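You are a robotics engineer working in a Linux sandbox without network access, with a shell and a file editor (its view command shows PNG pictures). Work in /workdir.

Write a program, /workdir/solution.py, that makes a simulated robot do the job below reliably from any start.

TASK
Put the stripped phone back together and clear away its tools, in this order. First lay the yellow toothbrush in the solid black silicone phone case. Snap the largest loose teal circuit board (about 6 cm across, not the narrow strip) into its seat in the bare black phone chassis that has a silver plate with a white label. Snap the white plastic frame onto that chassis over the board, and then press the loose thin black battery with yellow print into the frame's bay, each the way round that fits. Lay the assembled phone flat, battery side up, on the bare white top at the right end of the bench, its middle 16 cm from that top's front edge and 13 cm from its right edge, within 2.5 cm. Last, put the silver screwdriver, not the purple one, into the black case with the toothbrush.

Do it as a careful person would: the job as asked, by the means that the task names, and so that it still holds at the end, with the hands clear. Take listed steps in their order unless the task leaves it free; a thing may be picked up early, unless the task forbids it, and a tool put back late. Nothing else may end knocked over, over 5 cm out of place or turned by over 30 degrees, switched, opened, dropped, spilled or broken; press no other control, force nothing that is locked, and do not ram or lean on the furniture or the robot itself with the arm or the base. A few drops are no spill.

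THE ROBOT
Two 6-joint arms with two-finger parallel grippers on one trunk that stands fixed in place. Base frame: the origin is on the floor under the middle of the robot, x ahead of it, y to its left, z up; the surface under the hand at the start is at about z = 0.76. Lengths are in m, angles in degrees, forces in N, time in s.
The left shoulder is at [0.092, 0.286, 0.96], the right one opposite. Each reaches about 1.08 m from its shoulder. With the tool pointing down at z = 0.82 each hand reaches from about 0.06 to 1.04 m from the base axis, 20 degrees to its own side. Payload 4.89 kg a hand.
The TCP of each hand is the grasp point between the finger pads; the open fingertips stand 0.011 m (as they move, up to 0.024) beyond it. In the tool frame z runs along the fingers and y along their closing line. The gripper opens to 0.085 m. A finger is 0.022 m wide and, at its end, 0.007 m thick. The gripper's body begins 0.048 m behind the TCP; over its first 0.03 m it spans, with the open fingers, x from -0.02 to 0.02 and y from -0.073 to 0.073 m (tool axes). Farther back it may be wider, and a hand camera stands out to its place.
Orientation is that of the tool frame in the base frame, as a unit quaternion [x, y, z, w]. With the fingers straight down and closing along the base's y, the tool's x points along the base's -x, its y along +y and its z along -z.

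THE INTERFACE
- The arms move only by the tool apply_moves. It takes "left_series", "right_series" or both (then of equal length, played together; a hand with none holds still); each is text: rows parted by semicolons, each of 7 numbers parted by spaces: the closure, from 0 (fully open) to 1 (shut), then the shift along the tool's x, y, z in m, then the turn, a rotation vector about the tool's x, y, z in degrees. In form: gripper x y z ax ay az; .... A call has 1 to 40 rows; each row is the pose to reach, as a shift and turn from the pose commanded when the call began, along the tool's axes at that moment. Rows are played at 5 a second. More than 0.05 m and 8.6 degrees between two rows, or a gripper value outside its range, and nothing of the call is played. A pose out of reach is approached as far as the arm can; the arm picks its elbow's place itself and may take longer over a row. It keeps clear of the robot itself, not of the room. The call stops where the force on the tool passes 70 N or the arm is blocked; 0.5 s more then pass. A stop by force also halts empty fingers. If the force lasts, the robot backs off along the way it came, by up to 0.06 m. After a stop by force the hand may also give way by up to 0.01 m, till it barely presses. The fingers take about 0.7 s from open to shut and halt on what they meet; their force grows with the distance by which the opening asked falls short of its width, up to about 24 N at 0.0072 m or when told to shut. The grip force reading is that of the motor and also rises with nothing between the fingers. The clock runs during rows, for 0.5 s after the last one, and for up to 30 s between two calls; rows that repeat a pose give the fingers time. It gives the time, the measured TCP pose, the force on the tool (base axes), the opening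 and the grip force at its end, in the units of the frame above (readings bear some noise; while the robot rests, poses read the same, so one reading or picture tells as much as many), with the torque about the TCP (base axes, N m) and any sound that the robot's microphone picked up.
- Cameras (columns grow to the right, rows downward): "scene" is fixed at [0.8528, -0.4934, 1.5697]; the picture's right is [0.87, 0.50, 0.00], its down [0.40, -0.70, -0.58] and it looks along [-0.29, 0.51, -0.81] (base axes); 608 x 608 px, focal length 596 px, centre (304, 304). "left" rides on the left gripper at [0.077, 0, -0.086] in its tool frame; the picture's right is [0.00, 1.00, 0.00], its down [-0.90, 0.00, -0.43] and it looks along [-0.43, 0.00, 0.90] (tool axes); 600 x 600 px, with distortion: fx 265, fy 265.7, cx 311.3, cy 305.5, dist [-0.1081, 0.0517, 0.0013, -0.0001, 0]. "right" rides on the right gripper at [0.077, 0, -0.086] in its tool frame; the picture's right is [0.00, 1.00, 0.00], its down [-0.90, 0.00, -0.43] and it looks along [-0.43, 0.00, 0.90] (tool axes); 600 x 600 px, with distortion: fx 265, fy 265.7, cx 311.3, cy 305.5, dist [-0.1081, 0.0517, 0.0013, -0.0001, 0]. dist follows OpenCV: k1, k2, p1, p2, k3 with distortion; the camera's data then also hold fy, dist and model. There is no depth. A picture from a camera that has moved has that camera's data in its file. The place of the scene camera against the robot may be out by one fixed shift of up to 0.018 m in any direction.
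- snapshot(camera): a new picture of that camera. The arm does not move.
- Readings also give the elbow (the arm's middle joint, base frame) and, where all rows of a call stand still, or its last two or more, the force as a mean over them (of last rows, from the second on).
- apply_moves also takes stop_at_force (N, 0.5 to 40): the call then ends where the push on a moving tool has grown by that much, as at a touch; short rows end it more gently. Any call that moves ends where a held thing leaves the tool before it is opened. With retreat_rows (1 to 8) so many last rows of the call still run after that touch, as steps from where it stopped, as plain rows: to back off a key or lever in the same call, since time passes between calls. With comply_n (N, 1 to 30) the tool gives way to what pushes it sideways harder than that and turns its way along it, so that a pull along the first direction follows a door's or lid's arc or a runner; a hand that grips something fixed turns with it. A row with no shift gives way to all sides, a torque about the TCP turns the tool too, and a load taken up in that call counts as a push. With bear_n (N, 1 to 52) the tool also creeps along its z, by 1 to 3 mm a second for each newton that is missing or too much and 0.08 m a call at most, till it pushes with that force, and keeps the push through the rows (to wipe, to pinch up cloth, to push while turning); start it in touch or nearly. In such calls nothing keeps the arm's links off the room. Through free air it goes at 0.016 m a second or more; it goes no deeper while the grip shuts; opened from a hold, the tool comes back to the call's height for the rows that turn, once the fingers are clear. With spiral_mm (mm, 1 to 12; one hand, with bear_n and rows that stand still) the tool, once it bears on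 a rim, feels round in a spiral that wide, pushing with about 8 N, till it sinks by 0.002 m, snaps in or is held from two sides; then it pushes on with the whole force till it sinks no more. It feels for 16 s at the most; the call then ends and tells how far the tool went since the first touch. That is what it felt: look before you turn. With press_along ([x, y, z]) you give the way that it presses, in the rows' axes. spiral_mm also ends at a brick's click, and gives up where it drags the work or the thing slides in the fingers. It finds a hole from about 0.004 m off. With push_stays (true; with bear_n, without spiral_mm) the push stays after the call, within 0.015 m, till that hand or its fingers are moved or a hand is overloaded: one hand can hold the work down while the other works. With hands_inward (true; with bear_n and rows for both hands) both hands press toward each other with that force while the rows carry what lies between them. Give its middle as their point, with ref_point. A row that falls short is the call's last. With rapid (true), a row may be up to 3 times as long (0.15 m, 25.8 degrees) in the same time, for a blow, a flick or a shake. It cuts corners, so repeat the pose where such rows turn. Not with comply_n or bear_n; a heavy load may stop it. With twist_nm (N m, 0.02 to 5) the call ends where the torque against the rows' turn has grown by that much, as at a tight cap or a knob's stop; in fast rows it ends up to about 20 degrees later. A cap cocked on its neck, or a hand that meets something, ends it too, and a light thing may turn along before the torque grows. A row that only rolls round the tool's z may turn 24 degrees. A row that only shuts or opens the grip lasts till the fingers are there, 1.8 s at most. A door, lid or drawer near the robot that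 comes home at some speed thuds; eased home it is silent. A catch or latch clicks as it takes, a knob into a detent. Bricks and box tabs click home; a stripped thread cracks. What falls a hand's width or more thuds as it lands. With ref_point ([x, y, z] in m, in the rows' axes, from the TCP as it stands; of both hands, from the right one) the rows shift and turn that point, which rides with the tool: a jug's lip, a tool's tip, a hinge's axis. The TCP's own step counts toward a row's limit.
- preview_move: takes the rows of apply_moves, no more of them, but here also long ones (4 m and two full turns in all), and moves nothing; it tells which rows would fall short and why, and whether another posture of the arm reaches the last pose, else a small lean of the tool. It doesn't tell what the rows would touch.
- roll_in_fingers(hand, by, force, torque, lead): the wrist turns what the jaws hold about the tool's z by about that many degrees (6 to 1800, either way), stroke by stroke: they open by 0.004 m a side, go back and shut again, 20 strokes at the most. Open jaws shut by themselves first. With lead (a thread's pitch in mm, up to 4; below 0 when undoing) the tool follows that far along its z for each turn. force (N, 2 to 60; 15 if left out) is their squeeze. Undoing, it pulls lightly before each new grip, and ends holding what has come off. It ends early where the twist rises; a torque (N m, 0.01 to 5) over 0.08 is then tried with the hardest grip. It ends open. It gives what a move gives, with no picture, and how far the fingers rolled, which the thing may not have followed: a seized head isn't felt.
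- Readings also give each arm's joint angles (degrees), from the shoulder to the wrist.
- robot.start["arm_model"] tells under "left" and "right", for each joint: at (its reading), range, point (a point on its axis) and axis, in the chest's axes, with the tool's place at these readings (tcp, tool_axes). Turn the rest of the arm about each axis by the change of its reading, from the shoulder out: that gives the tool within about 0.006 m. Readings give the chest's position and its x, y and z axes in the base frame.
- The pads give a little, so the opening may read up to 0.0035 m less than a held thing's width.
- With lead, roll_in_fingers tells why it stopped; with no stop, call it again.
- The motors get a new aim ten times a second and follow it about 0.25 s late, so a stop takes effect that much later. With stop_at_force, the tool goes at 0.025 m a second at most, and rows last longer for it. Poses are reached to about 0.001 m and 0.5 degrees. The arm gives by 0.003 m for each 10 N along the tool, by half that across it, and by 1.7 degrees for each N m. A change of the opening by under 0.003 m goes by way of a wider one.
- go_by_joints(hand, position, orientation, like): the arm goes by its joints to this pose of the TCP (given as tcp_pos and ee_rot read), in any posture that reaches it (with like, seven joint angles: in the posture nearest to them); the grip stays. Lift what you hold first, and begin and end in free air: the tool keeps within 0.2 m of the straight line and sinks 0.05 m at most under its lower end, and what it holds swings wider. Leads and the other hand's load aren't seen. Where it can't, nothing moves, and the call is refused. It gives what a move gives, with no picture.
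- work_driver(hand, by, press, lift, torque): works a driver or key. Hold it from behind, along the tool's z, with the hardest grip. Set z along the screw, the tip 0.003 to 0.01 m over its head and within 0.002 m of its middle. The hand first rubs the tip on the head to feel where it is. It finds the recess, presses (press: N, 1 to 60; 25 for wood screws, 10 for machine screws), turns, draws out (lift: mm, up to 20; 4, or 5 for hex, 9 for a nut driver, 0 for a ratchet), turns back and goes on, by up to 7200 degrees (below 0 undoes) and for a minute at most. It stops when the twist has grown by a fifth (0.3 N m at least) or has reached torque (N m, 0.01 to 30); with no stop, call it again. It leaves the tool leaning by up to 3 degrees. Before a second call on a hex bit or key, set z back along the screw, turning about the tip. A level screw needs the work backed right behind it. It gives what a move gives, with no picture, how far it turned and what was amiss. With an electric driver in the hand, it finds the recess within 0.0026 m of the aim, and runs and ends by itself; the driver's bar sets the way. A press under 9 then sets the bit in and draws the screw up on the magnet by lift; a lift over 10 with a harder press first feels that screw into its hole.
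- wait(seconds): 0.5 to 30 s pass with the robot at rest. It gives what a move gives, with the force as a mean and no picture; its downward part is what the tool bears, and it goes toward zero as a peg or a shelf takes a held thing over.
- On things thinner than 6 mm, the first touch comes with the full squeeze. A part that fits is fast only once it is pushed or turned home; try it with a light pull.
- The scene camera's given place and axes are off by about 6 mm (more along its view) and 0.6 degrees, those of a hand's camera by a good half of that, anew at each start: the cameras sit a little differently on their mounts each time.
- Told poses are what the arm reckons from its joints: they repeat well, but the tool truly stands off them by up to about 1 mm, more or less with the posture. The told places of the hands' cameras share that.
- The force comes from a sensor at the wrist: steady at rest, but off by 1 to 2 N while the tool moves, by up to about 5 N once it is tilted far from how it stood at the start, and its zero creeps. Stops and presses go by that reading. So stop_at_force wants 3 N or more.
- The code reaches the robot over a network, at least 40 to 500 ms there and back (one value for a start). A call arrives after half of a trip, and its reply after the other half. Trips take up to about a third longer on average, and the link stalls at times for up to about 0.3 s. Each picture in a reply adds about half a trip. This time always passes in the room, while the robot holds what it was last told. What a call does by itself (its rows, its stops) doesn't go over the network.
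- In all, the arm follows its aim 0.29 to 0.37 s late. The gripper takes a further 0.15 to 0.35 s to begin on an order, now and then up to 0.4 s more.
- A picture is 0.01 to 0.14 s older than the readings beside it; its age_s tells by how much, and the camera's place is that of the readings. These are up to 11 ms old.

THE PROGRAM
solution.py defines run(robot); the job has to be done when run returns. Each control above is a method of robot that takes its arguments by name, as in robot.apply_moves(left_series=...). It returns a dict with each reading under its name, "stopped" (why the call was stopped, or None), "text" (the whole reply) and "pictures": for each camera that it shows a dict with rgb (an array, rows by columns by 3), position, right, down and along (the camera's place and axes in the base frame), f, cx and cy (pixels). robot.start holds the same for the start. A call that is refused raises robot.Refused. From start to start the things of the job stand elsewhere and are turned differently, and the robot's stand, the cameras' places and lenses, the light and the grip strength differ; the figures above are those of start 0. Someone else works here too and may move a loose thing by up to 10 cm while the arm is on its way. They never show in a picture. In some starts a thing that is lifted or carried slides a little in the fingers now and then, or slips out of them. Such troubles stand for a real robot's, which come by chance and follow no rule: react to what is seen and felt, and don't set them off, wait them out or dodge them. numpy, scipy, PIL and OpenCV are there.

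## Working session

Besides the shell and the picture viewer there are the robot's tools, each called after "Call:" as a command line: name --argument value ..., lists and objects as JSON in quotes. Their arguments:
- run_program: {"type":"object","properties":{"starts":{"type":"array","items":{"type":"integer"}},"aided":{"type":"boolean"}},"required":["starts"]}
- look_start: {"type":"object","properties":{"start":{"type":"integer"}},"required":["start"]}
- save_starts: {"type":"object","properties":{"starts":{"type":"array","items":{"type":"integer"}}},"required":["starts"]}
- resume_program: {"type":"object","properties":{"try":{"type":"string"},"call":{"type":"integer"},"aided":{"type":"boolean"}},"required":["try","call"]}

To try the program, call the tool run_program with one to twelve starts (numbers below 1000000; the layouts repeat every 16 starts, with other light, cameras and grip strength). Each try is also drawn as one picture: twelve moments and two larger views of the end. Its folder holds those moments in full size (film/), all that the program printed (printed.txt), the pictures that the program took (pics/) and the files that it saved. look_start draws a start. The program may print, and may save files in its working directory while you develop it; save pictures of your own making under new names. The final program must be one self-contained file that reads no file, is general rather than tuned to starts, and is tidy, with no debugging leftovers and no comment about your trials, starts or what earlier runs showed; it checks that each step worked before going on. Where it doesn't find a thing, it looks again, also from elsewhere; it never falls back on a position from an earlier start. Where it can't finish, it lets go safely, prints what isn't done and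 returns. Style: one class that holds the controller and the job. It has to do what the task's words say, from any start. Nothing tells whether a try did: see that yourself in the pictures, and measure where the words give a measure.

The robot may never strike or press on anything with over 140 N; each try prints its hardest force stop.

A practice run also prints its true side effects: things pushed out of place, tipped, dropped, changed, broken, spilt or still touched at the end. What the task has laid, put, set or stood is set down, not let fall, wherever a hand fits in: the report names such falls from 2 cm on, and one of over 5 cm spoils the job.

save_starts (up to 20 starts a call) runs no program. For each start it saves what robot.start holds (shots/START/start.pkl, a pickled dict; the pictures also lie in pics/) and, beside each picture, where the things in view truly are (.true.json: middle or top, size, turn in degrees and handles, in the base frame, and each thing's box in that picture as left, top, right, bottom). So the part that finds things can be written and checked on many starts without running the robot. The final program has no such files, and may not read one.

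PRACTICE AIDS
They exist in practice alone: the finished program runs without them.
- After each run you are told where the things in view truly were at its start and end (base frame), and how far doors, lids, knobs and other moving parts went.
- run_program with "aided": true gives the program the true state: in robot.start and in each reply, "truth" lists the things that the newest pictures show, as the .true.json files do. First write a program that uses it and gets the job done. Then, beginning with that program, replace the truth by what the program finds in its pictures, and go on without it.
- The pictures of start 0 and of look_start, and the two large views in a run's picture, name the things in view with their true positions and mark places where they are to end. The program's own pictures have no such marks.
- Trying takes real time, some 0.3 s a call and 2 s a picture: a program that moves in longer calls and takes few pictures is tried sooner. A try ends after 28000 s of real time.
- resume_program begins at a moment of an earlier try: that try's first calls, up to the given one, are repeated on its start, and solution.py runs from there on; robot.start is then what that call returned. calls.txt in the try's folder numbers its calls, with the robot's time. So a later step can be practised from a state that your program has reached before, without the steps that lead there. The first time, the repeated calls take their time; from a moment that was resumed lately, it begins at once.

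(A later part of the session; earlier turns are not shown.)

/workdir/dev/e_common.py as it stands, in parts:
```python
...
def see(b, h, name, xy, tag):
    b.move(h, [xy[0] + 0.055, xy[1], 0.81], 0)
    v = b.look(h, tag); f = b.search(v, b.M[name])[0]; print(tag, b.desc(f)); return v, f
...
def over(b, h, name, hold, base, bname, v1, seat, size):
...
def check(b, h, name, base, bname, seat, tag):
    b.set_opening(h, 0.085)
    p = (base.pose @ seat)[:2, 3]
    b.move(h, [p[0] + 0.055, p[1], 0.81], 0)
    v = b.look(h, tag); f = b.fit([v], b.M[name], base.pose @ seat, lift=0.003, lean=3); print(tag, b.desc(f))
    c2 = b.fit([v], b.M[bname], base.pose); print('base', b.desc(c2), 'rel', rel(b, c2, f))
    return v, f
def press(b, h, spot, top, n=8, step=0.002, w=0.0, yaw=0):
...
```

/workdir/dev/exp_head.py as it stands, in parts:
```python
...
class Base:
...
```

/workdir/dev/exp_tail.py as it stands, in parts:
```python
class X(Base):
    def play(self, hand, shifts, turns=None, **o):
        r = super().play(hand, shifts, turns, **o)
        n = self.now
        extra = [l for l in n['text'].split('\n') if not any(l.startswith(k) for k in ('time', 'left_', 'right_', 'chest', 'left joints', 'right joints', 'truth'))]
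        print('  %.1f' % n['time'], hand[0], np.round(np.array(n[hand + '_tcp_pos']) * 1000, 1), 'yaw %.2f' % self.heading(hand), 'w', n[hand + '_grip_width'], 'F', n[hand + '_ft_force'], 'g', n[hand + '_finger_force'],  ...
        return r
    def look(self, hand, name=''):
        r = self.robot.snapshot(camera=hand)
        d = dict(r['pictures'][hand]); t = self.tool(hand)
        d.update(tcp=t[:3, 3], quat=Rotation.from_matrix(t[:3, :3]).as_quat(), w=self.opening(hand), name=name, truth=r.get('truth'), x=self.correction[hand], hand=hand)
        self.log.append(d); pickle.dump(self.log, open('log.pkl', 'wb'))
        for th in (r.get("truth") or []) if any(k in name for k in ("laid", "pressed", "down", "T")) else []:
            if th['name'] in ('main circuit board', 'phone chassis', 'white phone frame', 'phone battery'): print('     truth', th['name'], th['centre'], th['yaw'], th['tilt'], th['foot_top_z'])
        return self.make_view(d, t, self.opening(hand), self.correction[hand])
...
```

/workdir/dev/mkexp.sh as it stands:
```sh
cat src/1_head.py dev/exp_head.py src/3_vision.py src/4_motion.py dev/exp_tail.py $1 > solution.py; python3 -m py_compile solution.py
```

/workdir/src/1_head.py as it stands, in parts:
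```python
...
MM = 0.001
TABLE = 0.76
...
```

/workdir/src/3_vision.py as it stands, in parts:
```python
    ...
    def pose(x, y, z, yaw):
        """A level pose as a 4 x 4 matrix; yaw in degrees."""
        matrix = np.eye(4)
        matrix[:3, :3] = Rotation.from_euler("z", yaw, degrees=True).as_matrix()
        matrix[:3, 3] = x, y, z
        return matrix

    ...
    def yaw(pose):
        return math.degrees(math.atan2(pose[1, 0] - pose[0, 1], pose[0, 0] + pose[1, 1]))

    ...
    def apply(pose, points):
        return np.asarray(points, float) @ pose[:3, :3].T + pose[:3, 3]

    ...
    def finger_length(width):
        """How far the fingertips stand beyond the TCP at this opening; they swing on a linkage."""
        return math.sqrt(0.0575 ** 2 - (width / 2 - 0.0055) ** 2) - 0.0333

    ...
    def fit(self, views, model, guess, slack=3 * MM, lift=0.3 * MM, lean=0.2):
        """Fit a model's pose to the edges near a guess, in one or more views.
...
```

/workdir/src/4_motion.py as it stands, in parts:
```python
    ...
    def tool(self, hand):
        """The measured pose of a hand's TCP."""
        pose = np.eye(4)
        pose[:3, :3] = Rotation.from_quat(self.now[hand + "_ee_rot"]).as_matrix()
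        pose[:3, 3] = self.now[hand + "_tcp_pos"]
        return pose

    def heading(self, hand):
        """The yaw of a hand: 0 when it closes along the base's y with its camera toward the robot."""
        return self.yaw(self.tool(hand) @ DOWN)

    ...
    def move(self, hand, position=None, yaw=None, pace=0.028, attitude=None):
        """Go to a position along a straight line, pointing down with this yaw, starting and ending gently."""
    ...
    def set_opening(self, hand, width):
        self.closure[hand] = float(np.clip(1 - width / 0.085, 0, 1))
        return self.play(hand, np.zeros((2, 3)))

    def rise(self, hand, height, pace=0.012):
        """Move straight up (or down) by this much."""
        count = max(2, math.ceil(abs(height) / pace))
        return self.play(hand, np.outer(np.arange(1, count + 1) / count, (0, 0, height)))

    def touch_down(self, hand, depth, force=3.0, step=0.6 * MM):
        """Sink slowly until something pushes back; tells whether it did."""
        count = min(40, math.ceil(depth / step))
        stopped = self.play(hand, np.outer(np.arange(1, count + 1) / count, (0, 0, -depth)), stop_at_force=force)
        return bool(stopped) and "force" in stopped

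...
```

View /workdir/dev/a.png

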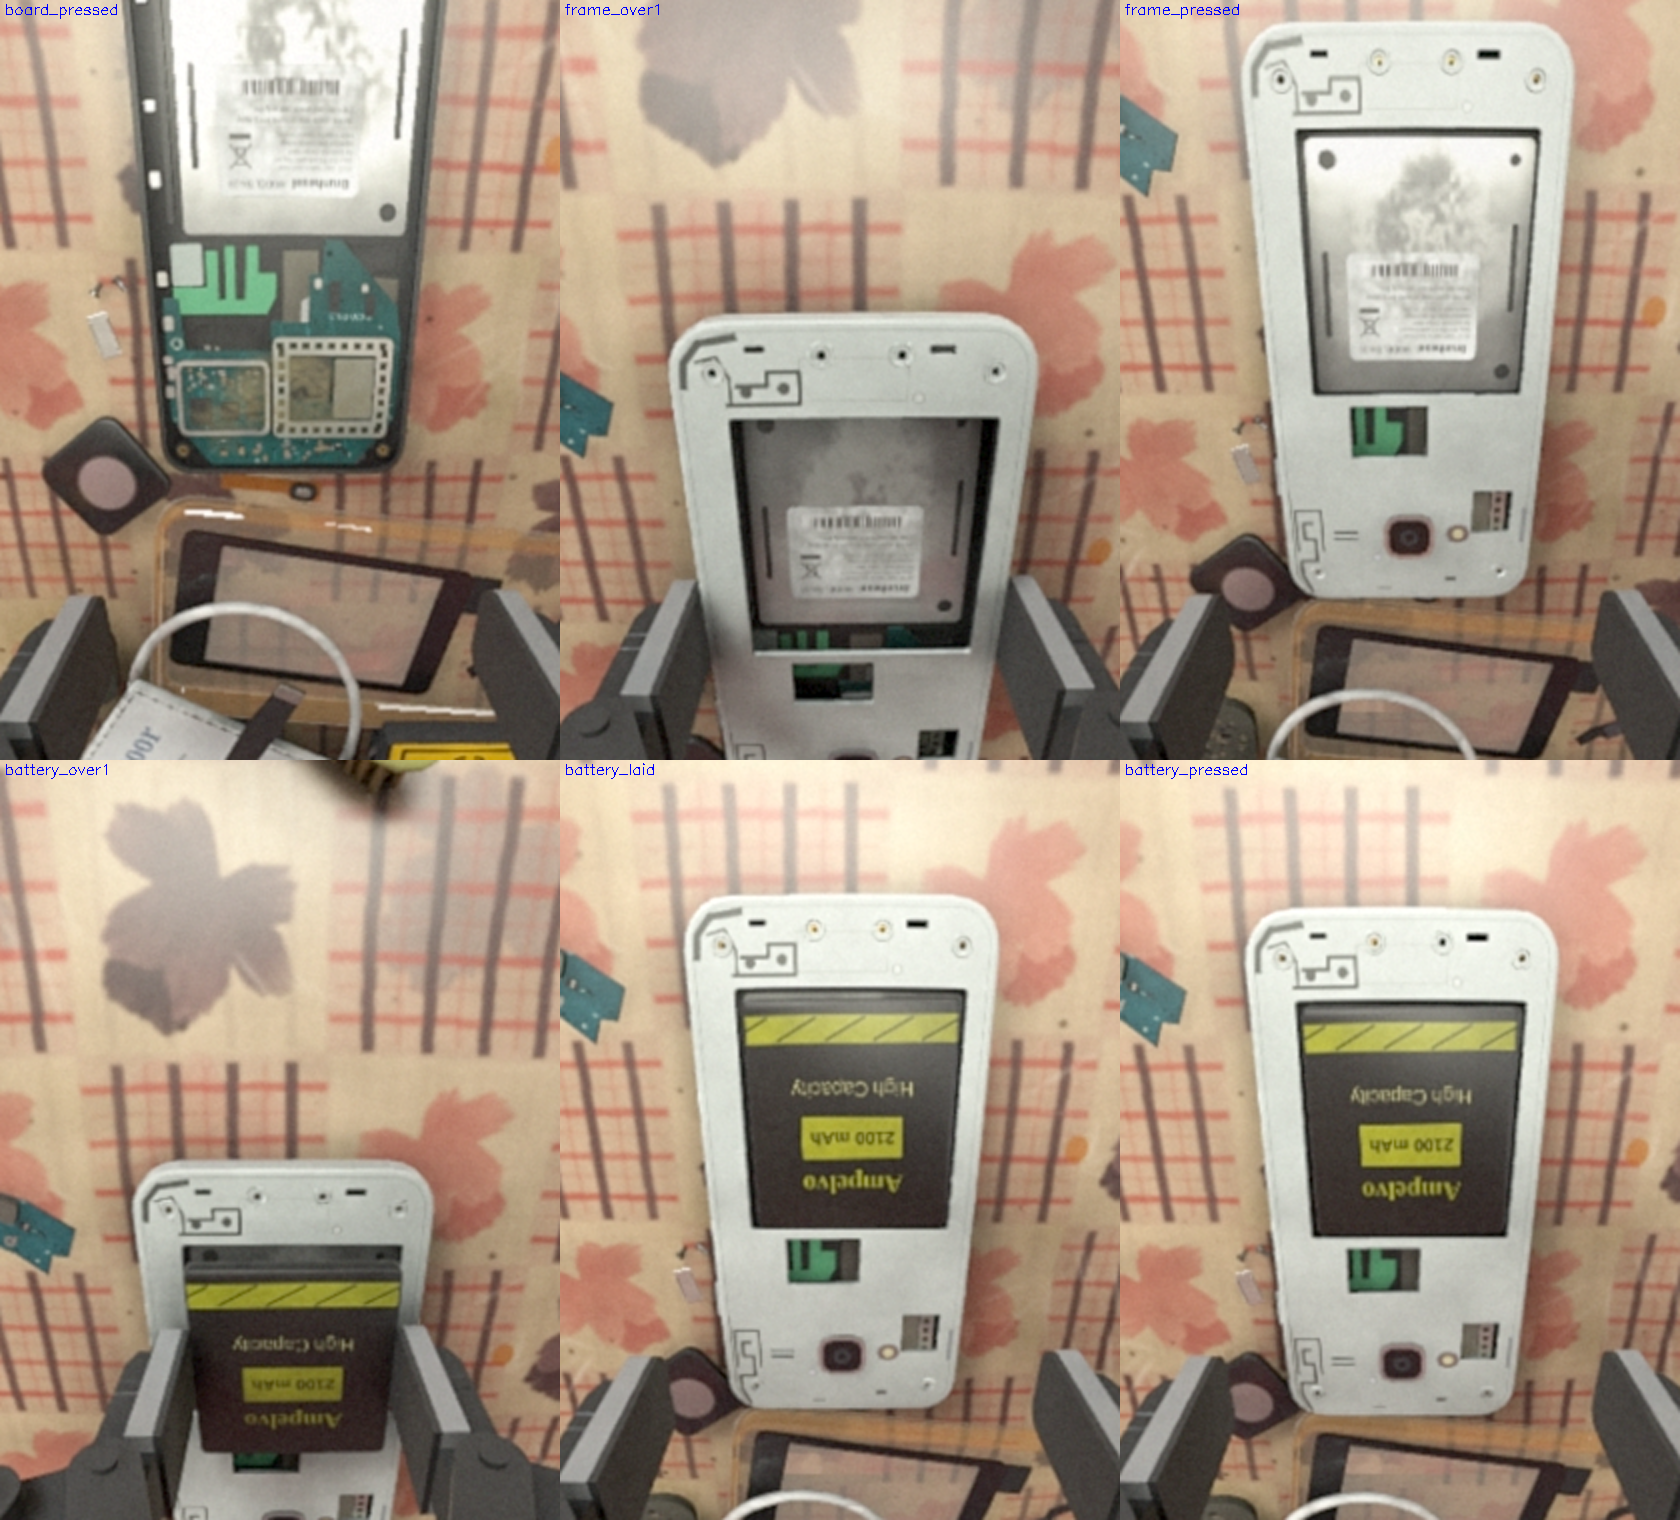

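```bash
cd /workdir
awk '$2>150 && $2<166' runs/006_start0/calls.txt; cat dev/e_common.py > dev/e1.py; cat >> dev/e1.py <<'E'
def run(robot):
    b = X(robot); h = 'left'; M = b.M
    b.move(h, [0.79, 0.2, 0.82], 0)
    cmd = b.tool(h)[:3, 3].copy()
    rng = np.random.default_rng(0)
    seq = [(0,0,0)]*2 + [(0,0.3,0)]*5 + [(0,-0.3,0)]*5 + [(0.3,0,0)]*5 + [(-0.3,0,0)]*5 + [(0,0,-3)]*3 + [(0,5,0), (0,0,0), (0,-5,0), (0,0,0), (5,0,0), (-5,0,0), (0,0,9), (0,0,-3), (0,0,-3)]
    for d in seq:
        d = np.array(d) * MM; cmd += d
        Base.play(b, h, np.array([d, d]))
        print('cmd', d * 1000, 'meas-cmd', np.round((b.tool(h)[:3, 3] - cmd) * 1000, 1), round(b.heading(h), 2), b.now['left_joint angles'])
    v1, fr = see(b, h, 'frame', (0.765, 0.159), 'frame')
    fr = b.fit([v1], M['frame'], b.pose(*fr.pose[:2, 3], TABLE + 0.0023, b.yaw(fr.pose)))
    v, f = see(b, h, 'battery', (0.79, 0.29), 'battery')
    spot = f.pose[:3, 3]; yaw = b.yaw(f.pose) + 180
    b.set_opening(h, 0.062)
    b.move(h, np.r_[spot[:2], 0.81], yaw)
    b.move(h, np.r_[spot[:2], TABLE + b.finger_length(0.062) + 0.008], yaw)
    b.touch_down(h, 0.014); b.rise(h, 0.003); b.set_opening(h, 0.05)
    v = b.look(h, 'gripped'); f = b.fit([v], M['battery'], f.pose); hold = np.linalg.inv(b.tool(h)) @ f.pose
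    b.rise(h, 0.025, 0.005)
    over(b, h, 'battery', hold, fr, 'frame', v1, b.pose(-0.002, -0.0214, 0.010, 180), (0.025, 0.028, 0.005))
    b.set_opening(h, 0.06); b.rise(h, 0.03, 0.005)
    v, f = check(b, h, 'battery', fr, 'frame', b.pose(-0.002, -0.0214, 0.002, 180), 'battery_laid')
    press(b, h, b.apply(f.pose, (0, 0, 0)), 0.01, n=3, step=0.003)
    v, f = check(b, h, 'battery', fr, 'frame', b.pose(-0.002, -0.0214, 0.002, 180), 'battery_pressed')
E
sh dev/mkexp.sh dev/e1.py
```

```text
76 151.5 s apply_moves
77 153.2 s apply_moves
78 156.1 s apply_moves
79 158.4 s apply_moves
80 160.1 s apply_moves
81 160.6 s snapshot
82 163.3 s apply_moves
83 163.8 s snapshot
```

```bash
cd /workdir && ls -la . src dev runs && cat src/1_head.py
```

```text
.:
total 72
drwxr-xr-x  9 agent agent  4096 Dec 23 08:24 .
drwxr-xr-x 22 root  root   4096 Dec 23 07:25 ..
drwxr-xr-x  2 agent agent  4096 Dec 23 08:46 __pycache__
drwxr-xr-x  2 agent agent  4096 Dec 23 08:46 dev
drwxr-xr-x  2 agent agent  4096 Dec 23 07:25 pics
drwxr-xr-x  7 agent agent  4096 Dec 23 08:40 runs
drwxr-xr-x 18 agent agent  4096 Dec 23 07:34 shots
-rw-r--r--  1 agent agent 31098 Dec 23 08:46 solution.py
drwxr-xr-x  2 agent agent  4096 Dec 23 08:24 src
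drwxr-xr-x  3 agent agent  4096 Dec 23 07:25 start0

dev:
total 13052
drwxr-xr-x 2 agent agent    4096 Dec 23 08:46 .
drwxr-xr-x 9 agent agent    4096 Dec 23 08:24 ..
-rw-r--r-- 1 agent agent 3398223 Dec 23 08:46 a.png
-rw-r--r-- 1 agent agent 1682175 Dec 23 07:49 a0.png
-rw-r--r-- 1 agent agent 1744156 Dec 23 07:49 a1.png
-rw-r--r-- 1 agent agent    1952 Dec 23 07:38 base.py
-rw-r--r-- 1 agent agent    3486 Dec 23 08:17 cal.py
-rw-r--r-- 1 agent agent    4610 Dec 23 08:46 e1.py
-rw-r--r-- 1 agent agent    2982 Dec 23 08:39 e_common.py
-rw-r--r-- 1 agent agent     530 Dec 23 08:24 exp_head.py
-rw-r--r-- 1 agent agent    1590 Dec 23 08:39 exp_tail.py
-rw-r--r-- 1 agent agent    1604 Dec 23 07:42 geo.py
-rw-r--r-- 1 agent agent 3276422 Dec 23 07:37 m0.png
-rw-r--r-- 1 agent agent 3188619 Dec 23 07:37 m1.png
-rw-r--r-- 1 agent agent     134 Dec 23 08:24 mkexp.sh
-rw-r--r-- 1 agent agent     659 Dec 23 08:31 show.py
-rw-r--r-- 1 agent agent     662 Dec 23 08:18 sweep.py
-rw-r--r-- 1 agent agent    1100 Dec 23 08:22 t.py
-rw-r--r-- 1 agent agent     789 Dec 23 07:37 truths.py
-rw-r--r-- 1 agent agent    1322 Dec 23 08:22 vt.py
-rw-r--r-- 1 agent agent     184 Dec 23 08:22 x0.npy

runs:
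total 28
drwxr-xr-x 7 agent agent 4096 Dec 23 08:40 .
drwxr-xr-x 9 agent agent 4096 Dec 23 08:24 ..
drwxr-xr-x 4 agent agent 4096 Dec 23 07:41 002_start0
drwxr-xr-x 4 agent agent 4096 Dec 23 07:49 003_start0
drwxr-xr-x 4 agent agent 4096 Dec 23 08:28 004_start0
drwxr-xr-x 4 agent agent 4096 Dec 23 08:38 005_start0
drwxr-xr-x 4 agent agent 4096 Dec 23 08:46 006_start0

src:
total 36
drwxr-xr-x 2 agent agent  4096 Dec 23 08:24 .
drwxr-xr-x 9 agent agent  4096 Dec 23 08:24 ..
-rw-r--r-- 1 agent agent  4019 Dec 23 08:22 1_head.py
-rw-r--r-- 1 agent agent 17030 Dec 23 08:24 3_vision.py
-rw-r--r-- 1 agent agent  3319 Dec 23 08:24 4_motion.py
"""Reassemble the stripped phone and clear its tools away into the silicone case.

Every thing is described by the edges that a camera sees on it.  The hand cameras are
calibrated on the tablecloth, the things are found by these edges, and each part is lined up
with its seat in pictures that show both.  Heights are felt by touch.
"""
import math
from types import SimpleNamespace

import cv2
import numpy as np
from scipy import fft
from scipy.optimize import least_squares
from scipy.spatial.transform import Rotation

MM = 0.001
TABLE = 0.76

# How the inside of an outline differs from its outside, as weights of log red, green and blue.
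BRIGHT = (0.33, 0.34, 0.33)
DARK = (-0.33, -0.34, -0.33)
WHITE = (0.0, 0.2, 0.8)
CLEAR = (0.0, -0.2, -0.8)
BLACK = (-0.7, -0.3, 0.0)
TEAL = (-1.0, 0.5, 0.5)
YELLOW = (0.5, 0.5, -1.0)
STEEL = (-1.0, 0.0, 1.0)

# Outlines in mm, in each thing's own axes (y along it, z up from its underside):
# (kind, numbers, height of the upper edge, height of the lower edge, contrast).
# A box is (left, bottom, right, top, corner radius); a ring is a polygon and a line an open one,
# both with the inside to their left; a rod is a list of (y, radius).
PLATE = [
    ("box", (-27.5, -50.1, 23.3, 6.7, 1.5), 3.0, 3.0, BRIGHT),
    ("box", (-16.2, -26.4, 15.1, -1.1, 2.0), 3.0, 3.0, BRIGHT),
    ("box", (-25.1, -0.1, -21.3, 3.7, 1.9), 3.0, 3.0, DARK),
    ("box", (16.6, -47.6, 20.4, -43.8, 1.9), 3.0, 3.0, DARK),
    ("box", (-24.8, -32.4, -23.4, -12.9, 0.6), 3.0, 3.0, DARK),
    ("box", (19.2, -26.4, 20.6, -6.9, 0.6), 3.0, 3.0, DARK),
]
SHAPES = {
    "chassis": PLATE + [
        ("box", (-32.0, -66.0, 32.0, 66.0, 8.0), 4.8, 0.5, BLACK),
        ("ring", ((2.0, 15.1), (6.1, 15.1), (6.1, 9.1), (9.5, 9.1), (9.6, 20.9), (11.6, 20.9), (11.6, 9.1),
                  (14.3, 9.1), (14.3, 20.9), (15.6, 20.9), (15.6, 10.2), (19.1, 10.2), (19.1, 8.6),
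                  (26.8, 8.6), (26.8, 24.7), (4.1, 24.7), (2.0, 20.4)), 3.4, 3.4, BRIGHT),
        ("box", (-12.6, 20.6, -3.6, 30.1, 2.0), 3.3, 3.3, BRIGHT),
        ("box", (-5.1, 42.7, 3.8, 49.1, 1.5), 3.0, 3.0, BRIGHT),
        ("box", (-22.5, 42.3, -17.9, 54.1, 1.5), 2.9, 2.9, BRIGHT),
    ],
    "board": [
        ("ring", ((-26.9, -13.6), (-12.9, -27.7), (-9.8, -27.7), (-9.5, -20.2), (-6.4, -20.2), (-6.4, -9.7),
                  (2.6, -9.5), (2.6, -2.5), (23.5, -2.5), (24.5, -15.0), (28.0, -15.0), (28.0, 14.1),
                  (19.1, 26.5), (-19.6, 26.5), (-28.2, 15.0)), 0.9, 0.0, TEAL),
        ("box", (-28.0, -6.2, 2.2, 19.2, 2.0), 2.3, 2.3, BRIGHT),
        ("box", (-23.6, -1.6, -2.3, 14.8, 0.5), 2.3, 2.3, DARK),
        ("box", (2.8, -0.7, 26.2, 18.8, 2.0), 2.3, 2.3, BRIGHT),
        ("box", (4.2, 0.7, 24.8, 17.4, 1.0), 2.3, 2.3, DARK),
    ],
    "frame": [
        ("box", (-34.0, -68.1, 34.0, 68.1, 9.5), 5.8, 0.5, WHITE),
        ("box", (-27.7, -50.1, 23.7, 7.3, 0.3), 6.3, 5.1, CLEAR),
        ("box", (-4.7, 10.3, 14.8, 23.6, 0.3), 6.3, 5.1, CLEAR),
        ("box", (-27.7, 33.8, -17.2, 45.8, 0.3), 6.3, 5.1, CLEAR),
        ("box", (-5.7, 42.1, 5.7, 53.5, 3.5), 7.8, 7.8, CLEAR),
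    ],
    "battery": [
        ("box", (-24.0, -27.0, 24.0, 27.0, 1.0), 4.6, 0.2, BLACK),
        ("box", (-12.1, -1.3, 12.1, 9.0, 0.2), 4.8, 4.8, YELLOW),
        ("box", (-24.0, -24.2, 24.0, -18.1, 0.2), 4.8, 4.8, YELLOW),
    ],
    "case": [
        ("box", (-41.0, -82.5, 41.0, 82.5, 11.0), 12.0, 3.0, DARK),
        ("box", (3.7, 53.0, 19.5, 68.8, 7.9), 3.0, 3.0, BRIGHT),
    ],
    "toothbrush": [
        ("rod", ((-90, 1.5), (-84, 4.2), (-72, 5.3), (-52, 5.8), (-12, 5.3), (8, 4.8), (18, 3.8), (28, 3.2),
                 (43, 2.8), (53, 3.8), (62, 6.0), (72, 7.0), (80, 6.5), (87, 4.2), (90, 1.5)), 8.0, 8.0, YELLOW),
    ],
    "screwdriver": [
        ("rod", ((-60, 0.8), (-36, 1.1), (-25, 3.2), (-24, 3.8), (-5, 3.8), (-3, 4.2), (52, 4.2), (53, 5.4),
                 (58, 5.4), (61, 3.0)), 4.5, 4.5, STEEL),
    ],
    "corner": [
        ("line", ((0, 220), (0, 0), (220, 0)), 0.0, 0.0, BRIGHT),
    ],
}
```

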